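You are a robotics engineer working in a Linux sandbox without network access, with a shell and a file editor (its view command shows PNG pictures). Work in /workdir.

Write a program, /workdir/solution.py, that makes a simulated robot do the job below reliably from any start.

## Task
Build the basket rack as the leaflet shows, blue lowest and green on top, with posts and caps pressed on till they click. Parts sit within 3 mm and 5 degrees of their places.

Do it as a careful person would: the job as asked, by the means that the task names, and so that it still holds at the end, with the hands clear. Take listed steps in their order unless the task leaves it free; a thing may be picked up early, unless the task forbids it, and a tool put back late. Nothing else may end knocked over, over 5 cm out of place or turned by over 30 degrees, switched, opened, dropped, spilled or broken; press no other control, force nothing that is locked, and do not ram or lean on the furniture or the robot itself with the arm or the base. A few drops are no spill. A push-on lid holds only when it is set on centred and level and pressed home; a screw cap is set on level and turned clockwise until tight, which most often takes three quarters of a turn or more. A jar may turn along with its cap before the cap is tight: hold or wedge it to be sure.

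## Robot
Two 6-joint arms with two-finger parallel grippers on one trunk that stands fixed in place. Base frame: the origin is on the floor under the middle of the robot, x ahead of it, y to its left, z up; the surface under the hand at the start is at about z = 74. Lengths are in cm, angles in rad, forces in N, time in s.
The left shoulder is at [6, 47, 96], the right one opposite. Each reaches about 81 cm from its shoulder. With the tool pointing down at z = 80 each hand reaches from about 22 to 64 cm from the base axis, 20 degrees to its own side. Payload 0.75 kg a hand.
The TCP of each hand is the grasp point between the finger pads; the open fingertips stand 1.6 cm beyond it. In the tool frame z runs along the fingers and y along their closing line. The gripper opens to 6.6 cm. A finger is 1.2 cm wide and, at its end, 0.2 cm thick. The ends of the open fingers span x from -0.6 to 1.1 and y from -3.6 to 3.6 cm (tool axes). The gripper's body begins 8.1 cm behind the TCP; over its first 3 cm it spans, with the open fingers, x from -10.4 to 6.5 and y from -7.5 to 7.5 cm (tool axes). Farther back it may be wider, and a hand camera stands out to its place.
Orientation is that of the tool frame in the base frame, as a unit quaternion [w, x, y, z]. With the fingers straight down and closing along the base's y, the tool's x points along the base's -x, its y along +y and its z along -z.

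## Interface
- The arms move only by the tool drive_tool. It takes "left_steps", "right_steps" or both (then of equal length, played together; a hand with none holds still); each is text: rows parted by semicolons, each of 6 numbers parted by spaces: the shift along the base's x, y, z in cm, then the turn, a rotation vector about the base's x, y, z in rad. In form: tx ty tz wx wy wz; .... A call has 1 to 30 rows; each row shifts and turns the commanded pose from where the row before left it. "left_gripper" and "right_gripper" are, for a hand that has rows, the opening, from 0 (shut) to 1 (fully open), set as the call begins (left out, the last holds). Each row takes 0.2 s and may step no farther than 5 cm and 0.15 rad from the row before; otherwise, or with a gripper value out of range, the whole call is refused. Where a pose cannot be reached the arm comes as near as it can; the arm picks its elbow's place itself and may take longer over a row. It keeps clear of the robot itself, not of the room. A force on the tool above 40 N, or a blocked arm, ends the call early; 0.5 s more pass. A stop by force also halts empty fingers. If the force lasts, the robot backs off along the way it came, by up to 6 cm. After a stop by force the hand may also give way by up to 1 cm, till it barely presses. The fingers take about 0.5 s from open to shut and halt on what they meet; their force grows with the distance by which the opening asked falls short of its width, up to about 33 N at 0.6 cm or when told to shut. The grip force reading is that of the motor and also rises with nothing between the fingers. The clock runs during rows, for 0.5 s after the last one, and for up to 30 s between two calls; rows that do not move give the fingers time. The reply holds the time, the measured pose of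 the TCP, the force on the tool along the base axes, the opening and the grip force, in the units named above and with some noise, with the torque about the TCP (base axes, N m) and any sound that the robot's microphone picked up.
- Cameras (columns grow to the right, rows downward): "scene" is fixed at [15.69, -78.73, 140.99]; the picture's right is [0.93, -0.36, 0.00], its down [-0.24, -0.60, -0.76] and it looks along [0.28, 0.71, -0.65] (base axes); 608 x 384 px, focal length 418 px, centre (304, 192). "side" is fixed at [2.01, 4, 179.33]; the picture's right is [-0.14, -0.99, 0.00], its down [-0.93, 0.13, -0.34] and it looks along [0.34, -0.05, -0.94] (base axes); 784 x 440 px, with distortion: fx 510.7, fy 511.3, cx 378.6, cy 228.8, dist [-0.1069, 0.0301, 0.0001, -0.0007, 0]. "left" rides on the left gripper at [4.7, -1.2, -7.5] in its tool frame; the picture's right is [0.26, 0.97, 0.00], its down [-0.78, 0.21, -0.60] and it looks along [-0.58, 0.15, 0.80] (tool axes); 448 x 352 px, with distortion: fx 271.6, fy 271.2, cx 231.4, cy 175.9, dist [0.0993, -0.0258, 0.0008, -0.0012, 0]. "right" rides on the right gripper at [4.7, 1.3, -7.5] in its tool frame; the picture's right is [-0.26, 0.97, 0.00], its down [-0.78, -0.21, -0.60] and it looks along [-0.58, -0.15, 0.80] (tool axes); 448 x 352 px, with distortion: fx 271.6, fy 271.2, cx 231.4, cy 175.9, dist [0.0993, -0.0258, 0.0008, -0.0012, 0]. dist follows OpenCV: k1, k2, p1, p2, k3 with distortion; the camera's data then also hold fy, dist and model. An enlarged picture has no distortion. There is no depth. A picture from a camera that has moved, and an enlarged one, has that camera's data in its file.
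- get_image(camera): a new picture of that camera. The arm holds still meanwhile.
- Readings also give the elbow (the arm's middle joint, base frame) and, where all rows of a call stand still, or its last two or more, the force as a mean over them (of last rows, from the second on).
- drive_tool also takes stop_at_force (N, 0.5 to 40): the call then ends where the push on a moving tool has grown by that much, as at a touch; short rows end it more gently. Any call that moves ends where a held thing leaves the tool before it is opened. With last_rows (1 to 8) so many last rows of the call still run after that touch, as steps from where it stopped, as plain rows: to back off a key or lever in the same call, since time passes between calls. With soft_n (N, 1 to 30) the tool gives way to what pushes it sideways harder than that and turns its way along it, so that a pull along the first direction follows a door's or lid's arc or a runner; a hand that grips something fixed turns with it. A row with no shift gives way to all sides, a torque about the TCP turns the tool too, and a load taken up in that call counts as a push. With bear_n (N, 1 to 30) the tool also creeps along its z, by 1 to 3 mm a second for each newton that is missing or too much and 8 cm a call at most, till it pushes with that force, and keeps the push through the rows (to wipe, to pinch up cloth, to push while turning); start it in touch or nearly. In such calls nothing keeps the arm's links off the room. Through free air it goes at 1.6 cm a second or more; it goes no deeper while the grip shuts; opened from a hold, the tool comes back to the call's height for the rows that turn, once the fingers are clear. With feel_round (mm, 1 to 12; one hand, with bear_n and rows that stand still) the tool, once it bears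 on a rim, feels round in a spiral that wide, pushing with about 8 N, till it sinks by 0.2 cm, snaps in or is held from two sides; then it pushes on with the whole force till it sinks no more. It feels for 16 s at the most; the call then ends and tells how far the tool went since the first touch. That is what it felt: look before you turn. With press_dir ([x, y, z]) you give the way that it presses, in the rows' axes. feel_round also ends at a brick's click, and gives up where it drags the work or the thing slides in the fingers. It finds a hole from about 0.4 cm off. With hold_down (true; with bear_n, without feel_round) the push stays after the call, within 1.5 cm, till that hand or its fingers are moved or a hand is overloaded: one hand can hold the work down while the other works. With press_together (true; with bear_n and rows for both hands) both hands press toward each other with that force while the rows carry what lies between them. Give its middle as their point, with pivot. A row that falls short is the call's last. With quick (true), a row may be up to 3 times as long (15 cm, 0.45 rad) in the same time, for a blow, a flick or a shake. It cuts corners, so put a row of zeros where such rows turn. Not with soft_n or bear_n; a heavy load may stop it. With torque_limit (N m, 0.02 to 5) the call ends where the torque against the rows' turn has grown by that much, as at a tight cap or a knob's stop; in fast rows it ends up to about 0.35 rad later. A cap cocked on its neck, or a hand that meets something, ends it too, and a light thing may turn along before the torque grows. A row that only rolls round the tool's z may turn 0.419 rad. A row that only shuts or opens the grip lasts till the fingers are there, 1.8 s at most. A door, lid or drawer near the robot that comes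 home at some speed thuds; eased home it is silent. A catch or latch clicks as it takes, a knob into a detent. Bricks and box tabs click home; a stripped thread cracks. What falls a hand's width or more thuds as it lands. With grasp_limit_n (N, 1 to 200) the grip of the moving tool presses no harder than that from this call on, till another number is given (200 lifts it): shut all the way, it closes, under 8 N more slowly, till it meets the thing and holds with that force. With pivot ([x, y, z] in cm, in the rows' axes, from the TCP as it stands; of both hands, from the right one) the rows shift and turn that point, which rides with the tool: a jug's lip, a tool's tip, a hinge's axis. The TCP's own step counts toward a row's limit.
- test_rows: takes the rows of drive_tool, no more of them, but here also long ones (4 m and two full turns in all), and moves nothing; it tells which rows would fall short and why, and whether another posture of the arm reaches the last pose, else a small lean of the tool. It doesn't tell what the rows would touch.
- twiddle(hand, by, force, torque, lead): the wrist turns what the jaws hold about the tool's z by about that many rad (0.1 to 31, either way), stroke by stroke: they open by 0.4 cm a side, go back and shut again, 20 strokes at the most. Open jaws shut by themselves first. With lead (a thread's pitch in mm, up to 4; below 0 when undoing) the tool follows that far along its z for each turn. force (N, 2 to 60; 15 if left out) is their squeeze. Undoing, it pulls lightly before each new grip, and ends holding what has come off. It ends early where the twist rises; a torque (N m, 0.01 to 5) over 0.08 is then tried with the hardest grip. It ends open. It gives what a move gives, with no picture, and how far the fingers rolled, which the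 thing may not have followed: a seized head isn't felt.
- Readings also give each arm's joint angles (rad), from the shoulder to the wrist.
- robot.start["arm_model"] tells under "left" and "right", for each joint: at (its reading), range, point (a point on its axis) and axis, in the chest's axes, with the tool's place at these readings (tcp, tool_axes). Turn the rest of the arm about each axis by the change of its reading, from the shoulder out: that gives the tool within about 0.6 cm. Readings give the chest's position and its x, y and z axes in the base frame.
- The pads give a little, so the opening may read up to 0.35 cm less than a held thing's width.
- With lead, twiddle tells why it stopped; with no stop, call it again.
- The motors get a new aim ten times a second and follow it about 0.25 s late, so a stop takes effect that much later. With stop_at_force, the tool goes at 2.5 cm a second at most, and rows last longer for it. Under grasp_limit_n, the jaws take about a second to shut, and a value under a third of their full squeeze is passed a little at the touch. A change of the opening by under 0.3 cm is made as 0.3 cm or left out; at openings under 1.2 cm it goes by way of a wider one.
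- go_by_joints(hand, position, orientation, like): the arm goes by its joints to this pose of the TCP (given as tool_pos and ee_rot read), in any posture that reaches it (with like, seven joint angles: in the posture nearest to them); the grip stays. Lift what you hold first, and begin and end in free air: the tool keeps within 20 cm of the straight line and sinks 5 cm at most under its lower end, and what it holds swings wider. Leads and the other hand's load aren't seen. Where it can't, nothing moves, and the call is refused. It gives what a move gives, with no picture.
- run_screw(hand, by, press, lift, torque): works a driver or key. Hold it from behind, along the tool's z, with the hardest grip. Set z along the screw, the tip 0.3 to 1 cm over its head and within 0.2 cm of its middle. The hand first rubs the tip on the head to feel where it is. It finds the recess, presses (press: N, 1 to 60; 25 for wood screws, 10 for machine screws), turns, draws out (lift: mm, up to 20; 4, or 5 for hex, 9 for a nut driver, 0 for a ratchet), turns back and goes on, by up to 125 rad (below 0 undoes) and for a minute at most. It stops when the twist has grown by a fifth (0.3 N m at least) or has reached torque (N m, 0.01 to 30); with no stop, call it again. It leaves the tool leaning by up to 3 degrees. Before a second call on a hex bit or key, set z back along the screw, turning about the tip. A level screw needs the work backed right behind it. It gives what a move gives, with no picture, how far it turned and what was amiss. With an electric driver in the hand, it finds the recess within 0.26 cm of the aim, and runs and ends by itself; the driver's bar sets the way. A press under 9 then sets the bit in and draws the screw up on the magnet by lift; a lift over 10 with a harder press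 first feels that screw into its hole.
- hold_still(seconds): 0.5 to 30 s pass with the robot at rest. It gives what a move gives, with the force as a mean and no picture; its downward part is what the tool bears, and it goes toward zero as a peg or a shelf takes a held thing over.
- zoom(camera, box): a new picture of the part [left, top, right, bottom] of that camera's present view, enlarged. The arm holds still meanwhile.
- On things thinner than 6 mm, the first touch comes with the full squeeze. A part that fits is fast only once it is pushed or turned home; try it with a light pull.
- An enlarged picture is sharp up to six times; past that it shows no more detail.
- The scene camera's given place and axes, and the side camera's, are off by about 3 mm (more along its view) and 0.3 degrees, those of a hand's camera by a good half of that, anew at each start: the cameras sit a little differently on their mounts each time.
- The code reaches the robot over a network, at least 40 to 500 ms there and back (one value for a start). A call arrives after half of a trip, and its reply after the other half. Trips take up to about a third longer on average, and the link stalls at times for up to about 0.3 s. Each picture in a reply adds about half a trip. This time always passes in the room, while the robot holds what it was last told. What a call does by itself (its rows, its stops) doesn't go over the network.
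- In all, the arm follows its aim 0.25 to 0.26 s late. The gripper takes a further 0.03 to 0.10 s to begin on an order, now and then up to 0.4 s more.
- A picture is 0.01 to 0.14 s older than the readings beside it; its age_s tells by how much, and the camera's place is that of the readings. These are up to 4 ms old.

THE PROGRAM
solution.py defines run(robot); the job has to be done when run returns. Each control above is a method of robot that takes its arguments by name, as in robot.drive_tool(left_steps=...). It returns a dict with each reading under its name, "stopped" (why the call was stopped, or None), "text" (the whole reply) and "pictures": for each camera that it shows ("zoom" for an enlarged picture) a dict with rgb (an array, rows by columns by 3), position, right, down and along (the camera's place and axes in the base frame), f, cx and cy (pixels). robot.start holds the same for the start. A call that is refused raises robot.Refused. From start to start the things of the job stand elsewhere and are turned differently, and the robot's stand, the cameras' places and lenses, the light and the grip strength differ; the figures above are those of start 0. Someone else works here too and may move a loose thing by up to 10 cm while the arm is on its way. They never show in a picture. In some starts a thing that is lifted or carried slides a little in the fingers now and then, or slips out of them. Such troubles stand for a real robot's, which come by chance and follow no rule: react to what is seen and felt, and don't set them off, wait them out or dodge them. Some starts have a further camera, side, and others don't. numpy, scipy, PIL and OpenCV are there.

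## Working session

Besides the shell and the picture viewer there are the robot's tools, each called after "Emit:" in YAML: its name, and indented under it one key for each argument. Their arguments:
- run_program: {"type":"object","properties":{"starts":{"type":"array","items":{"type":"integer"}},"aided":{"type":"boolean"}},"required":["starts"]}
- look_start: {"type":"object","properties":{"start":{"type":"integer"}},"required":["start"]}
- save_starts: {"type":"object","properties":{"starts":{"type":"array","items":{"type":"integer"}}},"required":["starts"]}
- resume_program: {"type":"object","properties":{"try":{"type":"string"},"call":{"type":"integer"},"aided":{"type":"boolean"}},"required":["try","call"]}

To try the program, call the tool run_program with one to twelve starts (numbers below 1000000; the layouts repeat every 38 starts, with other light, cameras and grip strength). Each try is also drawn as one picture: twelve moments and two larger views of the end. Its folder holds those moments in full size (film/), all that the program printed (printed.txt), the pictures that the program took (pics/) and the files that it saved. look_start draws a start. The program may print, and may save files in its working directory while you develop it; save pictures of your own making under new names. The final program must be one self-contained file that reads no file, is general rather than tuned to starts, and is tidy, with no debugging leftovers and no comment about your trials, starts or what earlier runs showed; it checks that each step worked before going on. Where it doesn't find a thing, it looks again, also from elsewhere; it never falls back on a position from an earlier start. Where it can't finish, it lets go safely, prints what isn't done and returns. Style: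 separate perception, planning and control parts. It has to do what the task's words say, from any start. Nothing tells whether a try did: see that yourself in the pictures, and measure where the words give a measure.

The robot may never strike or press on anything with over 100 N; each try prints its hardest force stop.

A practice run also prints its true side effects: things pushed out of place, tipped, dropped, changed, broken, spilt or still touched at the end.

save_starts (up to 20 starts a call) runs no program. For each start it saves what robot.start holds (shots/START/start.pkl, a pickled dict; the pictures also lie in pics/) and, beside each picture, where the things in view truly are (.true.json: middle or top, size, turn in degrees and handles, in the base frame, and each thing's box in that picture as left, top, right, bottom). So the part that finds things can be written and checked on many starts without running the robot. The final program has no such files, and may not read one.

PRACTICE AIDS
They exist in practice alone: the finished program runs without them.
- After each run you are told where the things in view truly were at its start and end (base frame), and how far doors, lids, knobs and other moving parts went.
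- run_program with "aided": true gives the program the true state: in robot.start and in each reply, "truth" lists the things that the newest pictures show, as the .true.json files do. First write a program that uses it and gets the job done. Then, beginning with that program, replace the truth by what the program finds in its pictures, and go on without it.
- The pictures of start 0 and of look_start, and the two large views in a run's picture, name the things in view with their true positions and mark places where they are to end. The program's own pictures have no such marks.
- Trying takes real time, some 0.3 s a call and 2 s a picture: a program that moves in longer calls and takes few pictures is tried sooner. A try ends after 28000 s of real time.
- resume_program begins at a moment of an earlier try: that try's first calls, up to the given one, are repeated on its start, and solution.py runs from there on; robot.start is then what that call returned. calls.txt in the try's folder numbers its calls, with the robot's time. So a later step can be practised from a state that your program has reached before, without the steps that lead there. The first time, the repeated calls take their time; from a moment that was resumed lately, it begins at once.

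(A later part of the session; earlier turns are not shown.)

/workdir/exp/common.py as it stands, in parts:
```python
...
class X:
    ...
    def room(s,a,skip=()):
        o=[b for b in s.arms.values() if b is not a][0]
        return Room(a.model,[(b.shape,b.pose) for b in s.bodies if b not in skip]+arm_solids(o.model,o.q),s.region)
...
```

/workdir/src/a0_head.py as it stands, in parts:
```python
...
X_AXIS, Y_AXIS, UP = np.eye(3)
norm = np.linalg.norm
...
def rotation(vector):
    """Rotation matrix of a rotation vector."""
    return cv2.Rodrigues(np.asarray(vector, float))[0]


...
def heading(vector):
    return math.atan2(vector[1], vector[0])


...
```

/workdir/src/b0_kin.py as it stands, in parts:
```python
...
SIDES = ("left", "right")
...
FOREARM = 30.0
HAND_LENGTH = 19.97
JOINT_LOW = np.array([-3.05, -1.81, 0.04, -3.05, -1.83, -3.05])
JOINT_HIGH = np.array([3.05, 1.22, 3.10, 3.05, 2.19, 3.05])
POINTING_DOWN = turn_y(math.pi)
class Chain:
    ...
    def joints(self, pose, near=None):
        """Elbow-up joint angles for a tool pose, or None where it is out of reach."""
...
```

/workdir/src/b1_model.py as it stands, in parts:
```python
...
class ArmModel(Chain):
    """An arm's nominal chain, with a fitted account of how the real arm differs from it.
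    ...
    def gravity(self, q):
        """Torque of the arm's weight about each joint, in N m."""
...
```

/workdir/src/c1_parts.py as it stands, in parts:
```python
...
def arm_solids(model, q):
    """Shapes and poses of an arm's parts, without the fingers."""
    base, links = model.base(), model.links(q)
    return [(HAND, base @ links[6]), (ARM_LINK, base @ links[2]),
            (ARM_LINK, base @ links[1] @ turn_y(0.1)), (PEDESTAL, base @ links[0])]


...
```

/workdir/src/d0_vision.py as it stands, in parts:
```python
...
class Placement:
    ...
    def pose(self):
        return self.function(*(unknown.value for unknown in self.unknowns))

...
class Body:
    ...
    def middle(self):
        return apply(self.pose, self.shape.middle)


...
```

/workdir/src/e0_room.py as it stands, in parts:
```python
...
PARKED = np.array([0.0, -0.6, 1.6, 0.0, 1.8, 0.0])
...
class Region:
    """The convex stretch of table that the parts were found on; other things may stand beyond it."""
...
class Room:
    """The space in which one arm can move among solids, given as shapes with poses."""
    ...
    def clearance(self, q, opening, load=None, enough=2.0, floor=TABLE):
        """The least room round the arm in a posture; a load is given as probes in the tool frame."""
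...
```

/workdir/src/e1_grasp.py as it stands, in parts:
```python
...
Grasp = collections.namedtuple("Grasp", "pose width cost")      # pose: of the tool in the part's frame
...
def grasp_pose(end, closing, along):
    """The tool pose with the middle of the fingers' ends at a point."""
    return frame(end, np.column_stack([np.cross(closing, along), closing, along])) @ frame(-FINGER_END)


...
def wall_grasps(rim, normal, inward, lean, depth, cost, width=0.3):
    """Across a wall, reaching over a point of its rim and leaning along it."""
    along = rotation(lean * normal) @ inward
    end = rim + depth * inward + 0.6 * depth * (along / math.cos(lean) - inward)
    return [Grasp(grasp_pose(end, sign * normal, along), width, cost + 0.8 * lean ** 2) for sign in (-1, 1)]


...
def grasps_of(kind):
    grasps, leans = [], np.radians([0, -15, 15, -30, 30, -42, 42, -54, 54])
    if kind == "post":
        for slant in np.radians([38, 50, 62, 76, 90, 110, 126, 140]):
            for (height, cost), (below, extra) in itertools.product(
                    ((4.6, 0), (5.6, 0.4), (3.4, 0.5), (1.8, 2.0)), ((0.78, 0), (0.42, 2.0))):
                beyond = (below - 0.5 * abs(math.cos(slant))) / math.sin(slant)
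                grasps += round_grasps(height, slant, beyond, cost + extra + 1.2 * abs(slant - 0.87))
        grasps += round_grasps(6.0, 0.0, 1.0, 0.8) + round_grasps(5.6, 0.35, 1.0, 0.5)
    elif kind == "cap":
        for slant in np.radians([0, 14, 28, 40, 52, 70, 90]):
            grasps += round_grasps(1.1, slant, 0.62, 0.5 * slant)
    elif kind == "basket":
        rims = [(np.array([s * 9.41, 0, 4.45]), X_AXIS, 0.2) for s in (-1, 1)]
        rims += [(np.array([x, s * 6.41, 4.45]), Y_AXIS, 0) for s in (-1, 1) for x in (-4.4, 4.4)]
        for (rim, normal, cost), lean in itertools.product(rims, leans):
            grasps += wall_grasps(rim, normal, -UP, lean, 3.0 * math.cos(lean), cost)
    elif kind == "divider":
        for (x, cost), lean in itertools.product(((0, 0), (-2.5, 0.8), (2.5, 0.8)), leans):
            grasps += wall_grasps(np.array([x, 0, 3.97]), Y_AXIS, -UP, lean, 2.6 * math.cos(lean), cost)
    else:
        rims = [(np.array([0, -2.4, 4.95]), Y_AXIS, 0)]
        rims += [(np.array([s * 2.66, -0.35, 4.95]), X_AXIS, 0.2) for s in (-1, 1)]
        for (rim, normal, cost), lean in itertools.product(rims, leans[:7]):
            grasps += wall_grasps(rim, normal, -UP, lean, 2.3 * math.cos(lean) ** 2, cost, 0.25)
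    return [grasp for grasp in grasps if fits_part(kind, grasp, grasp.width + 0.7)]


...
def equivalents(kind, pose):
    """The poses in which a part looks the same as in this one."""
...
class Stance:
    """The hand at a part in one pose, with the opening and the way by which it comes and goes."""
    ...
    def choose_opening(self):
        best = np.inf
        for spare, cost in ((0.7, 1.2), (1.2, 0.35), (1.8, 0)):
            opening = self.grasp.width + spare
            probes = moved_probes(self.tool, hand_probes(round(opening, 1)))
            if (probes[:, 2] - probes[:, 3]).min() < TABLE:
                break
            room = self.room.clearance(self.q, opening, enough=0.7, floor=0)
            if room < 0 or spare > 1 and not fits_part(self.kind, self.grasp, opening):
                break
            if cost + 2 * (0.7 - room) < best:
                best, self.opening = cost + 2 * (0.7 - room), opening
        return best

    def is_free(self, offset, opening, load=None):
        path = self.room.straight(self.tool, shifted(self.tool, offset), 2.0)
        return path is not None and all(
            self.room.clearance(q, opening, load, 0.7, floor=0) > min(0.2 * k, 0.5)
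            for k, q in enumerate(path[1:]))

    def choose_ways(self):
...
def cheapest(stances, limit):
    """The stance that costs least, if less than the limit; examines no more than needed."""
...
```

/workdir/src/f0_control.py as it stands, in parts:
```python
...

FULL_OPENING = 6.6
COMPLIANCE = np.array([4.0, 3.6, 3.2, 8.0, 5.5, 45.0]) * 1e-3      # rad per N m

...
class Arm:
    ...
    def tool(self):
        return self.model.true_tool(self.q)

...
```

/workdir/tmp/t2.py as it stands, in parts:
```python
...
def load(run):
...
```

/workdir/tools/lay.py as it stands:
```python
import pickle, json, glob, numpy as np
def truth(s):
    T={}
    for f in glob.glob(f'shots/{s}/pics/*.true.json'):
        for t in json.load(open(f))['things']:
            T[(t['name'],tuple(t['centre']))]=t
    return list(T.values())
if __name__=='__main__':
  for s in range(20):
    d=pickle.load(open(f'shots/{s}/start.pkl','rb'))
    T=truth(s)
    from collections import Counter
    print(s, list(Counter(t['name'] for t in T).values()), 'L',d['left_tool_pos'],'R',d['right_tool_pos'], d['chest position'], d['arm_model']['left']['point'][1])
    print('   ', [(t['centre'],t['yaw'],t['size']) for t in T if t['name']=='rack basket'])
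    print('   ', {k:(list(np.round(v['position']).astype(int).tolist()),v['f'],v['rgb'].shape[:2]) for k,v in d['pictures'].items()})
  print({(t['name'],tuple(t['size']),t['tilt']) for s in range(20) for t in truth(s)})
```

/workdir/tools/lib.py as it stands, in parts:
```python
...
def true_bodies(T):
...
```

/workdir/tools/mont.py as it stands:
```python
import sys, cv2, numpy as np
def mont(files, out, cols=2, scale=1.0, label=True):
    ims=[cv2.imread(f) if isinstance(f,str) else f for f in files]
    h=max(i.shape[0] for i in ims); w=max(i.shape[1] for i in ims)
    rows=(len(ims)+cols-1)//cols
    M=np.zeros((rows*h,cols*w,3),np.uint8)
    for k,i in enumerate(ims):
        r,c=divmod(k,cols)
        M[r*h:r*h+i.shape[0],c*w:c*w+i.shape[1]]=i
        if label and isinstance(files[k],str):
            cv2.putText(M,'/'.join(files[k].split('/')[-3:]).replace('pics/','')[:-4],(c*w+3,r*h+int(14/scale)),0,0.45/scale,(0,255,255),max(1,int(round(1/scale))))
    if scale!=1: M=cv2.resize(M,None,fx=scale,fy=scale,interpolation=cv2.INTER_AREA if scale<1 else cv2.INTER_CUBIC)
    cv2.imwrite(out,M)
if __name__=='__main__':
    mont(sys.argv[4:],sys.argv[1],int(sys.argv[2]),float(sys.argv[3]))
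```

```bash
cd /workdir; python - <<'E'
p='/workdir/src/e1_grasp.py'; s=open(p).read()
s=s.replace('''            grasps += wall_grasps(rim, normal, -UP, lean, 2.3 * math.cos(lean) ** 2, cost, 0.25)
''','''            grasps += wall_grasps(rim, normal, -UP, lean, 2.1 * math.cos(lean) ** 2, cost, 0.25)
        for lean in np.radians(np.arange(-60, 91, 15)):
            along = rotation(lean * X_AXIS) @ -UP
            grasps += [Grasp(grasp_pose((0, -0.35, 3.1) + 0.7 * along, sign * X_AXIS, along), 5.55,
                             0.3 + 0.2 * abs(lean)) for sign in (-1, 1)]
''')
s=s.replace("opening = self.grasp.width + spare","opening = min(self.grasp.width + spare, FULL_OPENING)")
s=s.replace('''            self.room.clearance(q, opening, load, 0.7, floor=0) > min(0.2 * k, 0.5)
            for k, q in enumerate(path[1:]))''','''            self.room.clearance(q, opening, enough=0.7, floor=0) > min(0.2 * k, 0.5)
            and (load is None or self.room.clearance(q, opening, load, 0.1, floor=0) > -0.1)
            for k, q in enumerate(path[1:]))''')
open(p,'w').write(s)
p='/workdir/src/f0_control.py'; s=open(p).read()
s=s.replace("FULL_OPENING = 6.6\n","")
open(p,'w').write(s)
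p='/workdir/src/b0_kin.py'; s=open(p).read()
s=s.replace("HAND_LENGTH = 19.97\n","HAND_LENGTH = 19.97\nFULL_OPENING = 6.6\n")
open(p,'w').write(s)
E
sed -i 's/^for x,y,a in .*/for x,y,a in [(x,0,a) for x in(32,36,40,44) for a in(90,70,45,0)]+[(38,-6,90),(38,-12,90),(44,-6,90)]:/' tmp/t15.py; python tmp/t15.py | sed 's/post.*bask[^|]*|//'
cat > tmp/t16.py <<'E'
exec(open('tools/lib.py').read())
from lay import truth
st=pickle.load(open(f'shots/0/start.pkl','rb')); M={h:ArmModel(h,st) for h in SIDES}
other={'left':'right','right':'left'}
for s in range(20):
    B=true_bodies(truth(s)); reg=Region(B); out=[]; t0=time.time()
    for b in B:
        L=[]
        for h in SIDES:
            R=Room(M[h],[(o.shape,o.pose) for o in B if o is not b]+arm_solids(M[other[h]],PARKED),reg)
            for g in grasps_of(b.kind):
                for p in equivalents(b.kind,b.pose): x=Stance(R,0,b.kind,p,g); x.cost+=g.cost; L.append(x)
        c=cheapest(L,12); c=c.cost if c else 99
        if c>2.2: out.append('%s(%.0f,%.0f,%.0f) %.1f'%(b.kind,*b.middle[:2],np.degrees(heading(b.pose[:3,2 if b.kind=='post' else 0])),c))
    print(s,'%.1fs'%(time.time()-t0),out)
E
python tmp/t16.py
```

```text
{'basket': 68, 'cup': 40, 'post': 132, 'cap': 14, 'divider': 54} 0.04779171943664551
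32 0 90  cap 0.5/2.7 | divi L0.6 R0.6 | cup 0.1/9.0
32 0 70  cap 0.6/1.1 | divi L0.3 R1.9 | cup 0.1/9.0
32 0 45  cap 0.6/1.8 | divi L0.3 R0.9 | cup 0.1/9.0
32 0 0  cap 0.9/1.0 | divi L0.3 R0.3 | cup 9.0/9.0
36 0 90  cap 0.9/4.1 | divi L0.8 R0.8 | cup 0.1/9.0
36 0 70  cap 0.6/1.6 | divi L0.3 R2.2 | cup 0.1/9.0
36 0 45  cap 0.7/1.6 | divi L0.3 R2.2 | cup 0.2/9.0
36 0 0  cap 1.0/1.3 | divi L0.3 R0.3 | cup 9.0/9.0
40 0 90  cap 1.1/9.0 | divi L1.0 R1.0 | cup 0.2/9.0
40 0 70  cap 0.7/2.4 | divi L0.6 R9.0 | cup 0.1/9.0
40 0 45  cap 0.8/2.9 | divi L0.3 R9.0 | cup 0.2/9.0
40 0 0  cap 1.1/1.7 | divi L0.6 R0.6 | cup 9.0/9.0
44 0 90  cap 1.0/4.4 | divi L1.7 R1.7 | cup 0.1/9.0
44 0 70  cap 0.7/4.2 | divi L0.9 R9.0 | cup 0.3/9.0
44 0 45  cap 1.3/9.0 | divi L0.6 R9.0 | cup 0.6/9.0
44 0 0  cap 1.0/3.6 | divi L1.4 R1.4 | cup 9.0/9.0
38 -6 90  cap 0.9/9.0 | divi L9.0 R0.4 | cup 0.2/9.0
38 -12 90  cap 0.7/9.0 | divi L9.0 R0.1 | cup 0.6/9.0
44 -6 90  cap 1.1/9.0 | divi L9.0 R0.5 | cup 0.4/9.0
11.500663042068481
0 0.5s []
1 0.5s ['post(24,27,112) 3.3']
2 0.4s []
3 0.4s ['post(53,50,-63) 2.4']
4 0.4s ['cap(64,9,-78) 99.0']
5 0.4s ['post(67,22,94) 99.0', 'post(60,-23,9) 2.2']
6 0.4s ['divider(66,-8,-2) 99.0']
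7 0.6s ['post(53,11,41) 5.1']
8 0.4s []
9 0.9s ['cup(21,-22,-170) 99.0', 'post(53,20,-1) 3.5', 'post(23,31,90) 3.5', 'post(23,-8,92) 3.8']
10 0.4s ['post(65,-19,-53) 5.5', 'cap(67,-11,143) 4.1']
11 0.4s ['post(47,37,-17) 3.0']
12 0.4s ['post(54,-4,29) 3.1']
13 0.5s []
14 0.4s ['post(62,-4,10) 4.7']
15 0.5s ['post(60,-20,162) 2.9']
16 1.8s ['post(60,14,-128) 4.4', 'post(34,-38,-85) 99.0']
17 0.5s ['post(29,27,-26) 2.9']
18 0.5s ['post(32,16,-40) 2.2', 'post(64,-10,119) 99.0', 'post(26,-34,16) 2.7']
19 0.4s []
```

```bash
cd /workdir; cat > tmp/t17.py <<'E'
exec(open('tmp/t16.py').read().split('for s in')[0])
for s,kind,xy,h in ((9,'cup',(21,-22),'right'),(6,'divider',(66,-8),'right'),(4,'cap',(64,9),'left')):
    B=true_bodies(truth(s)); reg=Region(B); b=min((b for b in B if b.kind==kind),key=lambda b:norm(b.middle[:2]-xy))
    R=Room(M[h],[(o.shape,o.pose) for o in B if o is not b and o.kind!='basket']+arm_solids(M[other[h]],PARKED),reg); print(s,kind); n=0
    for g in grasps_of(kind):
        for p in equivalents(kind,b.pose):
            x=Stance(R,0,kind,p,g)
            if x.q is not None and n<12:
                n+=1; o=x.choose_opening(); print('  ',x.q,x.tool[:3,2],g.width,'%.1f'%x.cost,o,R.clearance(x.q,g.width+.7,floor=0), o<99 and (x.choose_ways(),x.way is not None))
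E
python tmp/t17.py | cut -c1-160
```

```text
9 cup
   [1.084 0.286 2.25  0.    0.605 0.909] [ 0.  0. -1.] 0.25 0.1 inf -0.5541322314049562 False
   [ 1.096  0.28   2.262  0.     0.6   -2.22 ] [ 0.  0. -1.] 0.25 0.2 inf -1.0226917534243687 False
   [0.964 0.378 2.115 0.247 0.85  0.607] [-0.255 -0.045 -0.966] 0.25 0.1 0.0 0.8823699731068242 (inf, True)
   [ 0.974  0.368  2.129  0.25   0.846 -2.528] [-0.255 -0.045 -0.966] 0.25 0.6 1.0817040015816937 0.2546544969259652 (inf, True)
   [ 1.231  0.243  2.363 -0.531  0.461  1.526] [ 0.255  0.045 -0.966] 0.25 0.6 inf -1.4614521865363348 False
   [ 1.246  0.243  2.372 -0.54   0.457 -1.591] [ 0.255  0.045 -0.966] 0.25 0.6 inf -1.9030495261338705 False
   [ 0.879  0.49   1.98   0.369  1.114 -2.676] [-0.492 -0.087 -0.866] 0.25 1.1 0.0 1.40663161700961 (inf, True)
   [ 1.398  0.265  2.443 -1.151  0.541  2.266] [ 0.492  0.087 -0.866] 0.25 0.5 inf -2.661989148589143 False
   [ 0.822  0.605  1.856  0.429  1.327 -2.739] [-0.659 -0.116 -0.743] 0.25 1.3 0.0 1.3874155551929248 (inf, True)
   [ 1.532  0.335  2.476 -1.409  0.724  2.643] [ 0.659  0.116 -0.743] 0.25 1.1 inf -4.357545245983303 False
   [0.977 0.283 2.256 0.    0.602 2.373] [ 0.  0. -1.] 0.25 0.2 0.3091889485483319 1.0826814064398698 (inf, True)
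   [ 0.988  0.291  2.243  0.     0.608 -0.758] [ 0.  0. -1.] 0.25 0.1 0.35 0.9445490602038534 (inf, True)
6 divider
4 cap
   [-0.514  1.116  0.897 -0.443  0.498 -2.495] [ 0.43  -0.478 -0.766] 2.1 1.4 0.0 0.9545694780889349 (0.0, True)
   [-0.639  1.116  0.897  0.443  0.498  2.494] [ 0.611 -0.199 -0.766] 2.1 1.4 0.0 2.0 (0.0, True)
   [-0.516  1.126  0.865 -0.424  0.518  0.624] [ 0.43  -0.478 -0.766] 2.1 1.0 0.0 1.0899568820697567 (0.0, True)
   [-0.576  1.1    0.918  0.     0.425 -0.   ] [ 0.539 -0.35  -0.766] 2.1 1.1 0.0 2.0 (0.0, True)
   [-0.636  1.126  0.864  0.424  0.518 -0.624] [ 0.611 -0.199 -0.766] 2.1 1.0 0.0 2.0 (0.0, True)
   [-0.427  1.157  0.93  -1.131  0.574 -1.625] [ 0.358 -0.702 -0.616] 2.1 0.9 inf -0.3137441426021752 False
   [-0.496  1.077  1.103 -1.278  0.28  -1.66 ] [ 0.527 -0.586 -0.616] 2.1 1.4 inf 1.6775258270732607 False
   [-0.656  1.077  1.103  1.277  0.28   1.659] [ 0.749 -0.244 -0.616] 2.1 1.4 inf 0.48283327721573 False
   [-0.726  1.157  0.93   1.131  0.574  1.625] [ 0.787 -0.041 -0.616] 2.1 0.9 inf -0.5053553551036103 False
   [-0.43   1.158  0.913 -1.108  0.578  1.487] [ 0.358 -0.702 -0.616] 2.1 0.9 inf -0.3106013714256015 False
   [-0.498  1.078  1.086 -1.222  0.283  1.423] [ 0.527 -0.586 -0.616] 2.1 1.4 0.0 1.7524090117740805 (0.0, True)
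   [-0.654  1.078  1.086  1.222  0.284 -1.423] [ 0.749 -0.244 -0.616] 2.1 1.4 0.0 2.0 (0.0, True)
```

```bash
cd /workdir; cat > tmp/t18.py <<'E'
exec(open('tools/lib.py').read())
st=pickle.load(open(f'shots/0/start.pkl','rb')); M={h:ArmModel(h,st) for h in SIDES}
L=pickle.load(open('runs/009_start0/log.pkl','rb')); prev={}
for e in L:
    h=e['h']; m=M[h]; q=e['q']; g=m.gravity(q); lead=m.joints(e['aim'],q)+COMPLIANCE*g-q
    t=e['r']['time']
    if h in prev and (102<t<113 or 182<t<191 or 209<t<217): print(h[0],'%.0f'%t,'dq',' '.join('%5.0f'%v for v in (q-prev[h])*1e3),' lead',' '.join('%5.1f'%v for v in lead*1e3),' g',g[1:5].round(1))
    prev[h]=q
print([k for k in e['r'] if k.startswith('right')])
E
python tmp/t18.py
```

```text
r 102 dq     0    -0    -2   -11     2    14  lead   3.3 -18.4   6.7  -1.3  -5.6   9.1  g [ 5.5  2.4  0.1 -0. ]
r 103 dq     0    -1    -0     5    -0    -4  lead   3.1 -20.2  10.4   0.2  -8.7   0.4  g [ 5.5  2.4  0.1 -0. ]
r 104 dq   -21    -9    17    58   -28   -52  lead  -3.4 -18.0   6.1   7.0   0.0  -4.7  g [ 5.4  2.4  0.  -0. ]
r 105 dq    -5     0    -0    16     6   -10  lead  -0.4  16.3  -7.3  -0.9   6.6  -0.0  g [ 5.4  2.3  0.  -0. ]
r 106 dq    -0    -0    -1    -0     1     0  lead   4.7  19.3 -10.1  -9.1   9.8   7.1  g [ 5.4  2.3  0.  -0. ]
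r 107 dq     2     4    -6    -9     6     1  lead   5.7  18.1  -7.0  -7.7   7.3  10.9  g [ 5.4  2.4  0.  -0. ]
r 108 dq     3     0    -1     0     0    14  lead   3.5 -15.0   7.3   2.1  -4.9   0.7  g [ 5.5  2.4  0.  -0. ]
r 109 dq    -1    14     2     5   -20   -14  lead  -1.3  16.2   9.0  -1.4  -2.7  -0.8  g [ 5.5  2.3  0.  -0. ]
r 111 dq    -1     8     3     0   -10    -1  lead  -0.2  18.1   7.1  -0.7  -4.2  -1.1  g [ 5.5  2.3  0.  -0. ]
r 113 dq    -2    12     1     2    -9    -4  lead   2.1  16.2   7.3  -1.7  -7.0   1.5  g [ 5.5  2.3  0.  -0. ]
l 182 dq    -3    -0    -5    -5     5     9  lead  -3.1  19.5  -6.7  -4.8   7.0   0.0  g [ 7.7  3.2 -0.1  0.2]
l 183 dq     2     0    -6    -6     6     0  lead   2.7  19.2  -3.5  -2.3   5.1  -4.9  g [ 7.7  3.3 -0.1  0.2]
l 184 dq     1     1    -1     2     0    -6  lead   3.0  18.4   7.7   1.9  -4.4  -1.4  g [ 7.7  3.3 -0.1  0.2]
l 185 dq     0    -1     4     0    -9     7  lead   2.5 -16.7   8.0   1.8   2.9  -1.1  g [ 7.7  3.3 -0.1  0.2]
l 186 dq    -2    -1     2     9     2    -5  lead  -2.0 -18.2   9.4   3.2   0.6  -2.3  g [ 7.7  3.2 -0.1  0.2]
l 188 dq    -1     8     0    10   -16   -16  lead   1.1  20.6  10.0  -4.9  -2.5   9.4  g [ 7.7  3.2 -0.1  0.2]
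l 189 dq    -1     6     2     2    -9    -1  lead   1.6  21.4  10.4  -5.2  -3.1   8.0  g [ 7.7  3.2 -0.1  0.2]
l 191 dq     0     7     3     2   -13    -4  lead   1.3  21.6   9.9  -5.6   0.6   9.6  g [ 7.7  3.2 -0.1  0.2]
l 210 dq   190   -81   178   -85   -64   217  lead   0.8 -20.2  17.3   0.2  -6.0  -4.8  g [ 7.   3.1 -0.1  0.2]
l 212 dq     3   118   -14     9   -94   -20  lead   3.6  17.1   8.2   6.7 -15.0  -1.5  g [ 7.3  2.8 -0.1  0.2]
l 213 dq    -0     1     1    10   -14     4  lead   5.2 -19.1  20.2   1.7 -12.7  -0.0  g [ 7.3  2.8 -0.1  0.2]
l 214 dq     2    -6    18    -0     2   -11  lead   5.2 -16.6  13.7  -5.9   2.5   6.0  g [ 7.2  2.8 -0.1  0.2]
l 215 dq     1     0    -9     0     7     2  lead   4.6  18.1  -1.0 -10.7  -4.5  12.5  g [ 7.3  2.8 -0.1  0.2]
l 215 dq     1     0    -1   -16    -5    18  lead   3.9  20.4   6.8   0.2  -6.7   0.9  g [ 7.3  2.8 -0.1  0.2]
l 216 dq    -3    -0     5    16   -11   -16  lead  -0.0  22.7   4.8  -3.7   2.2   2.1  g [ 7.3  2.8 -0.1  0.2]
['right_tool_pos', 'right_ee_rot', 'right_force', 'right_wrist_torque', 'right_opening', 'right_grip_force', 'right_joint angles', 'right_elbow']
```

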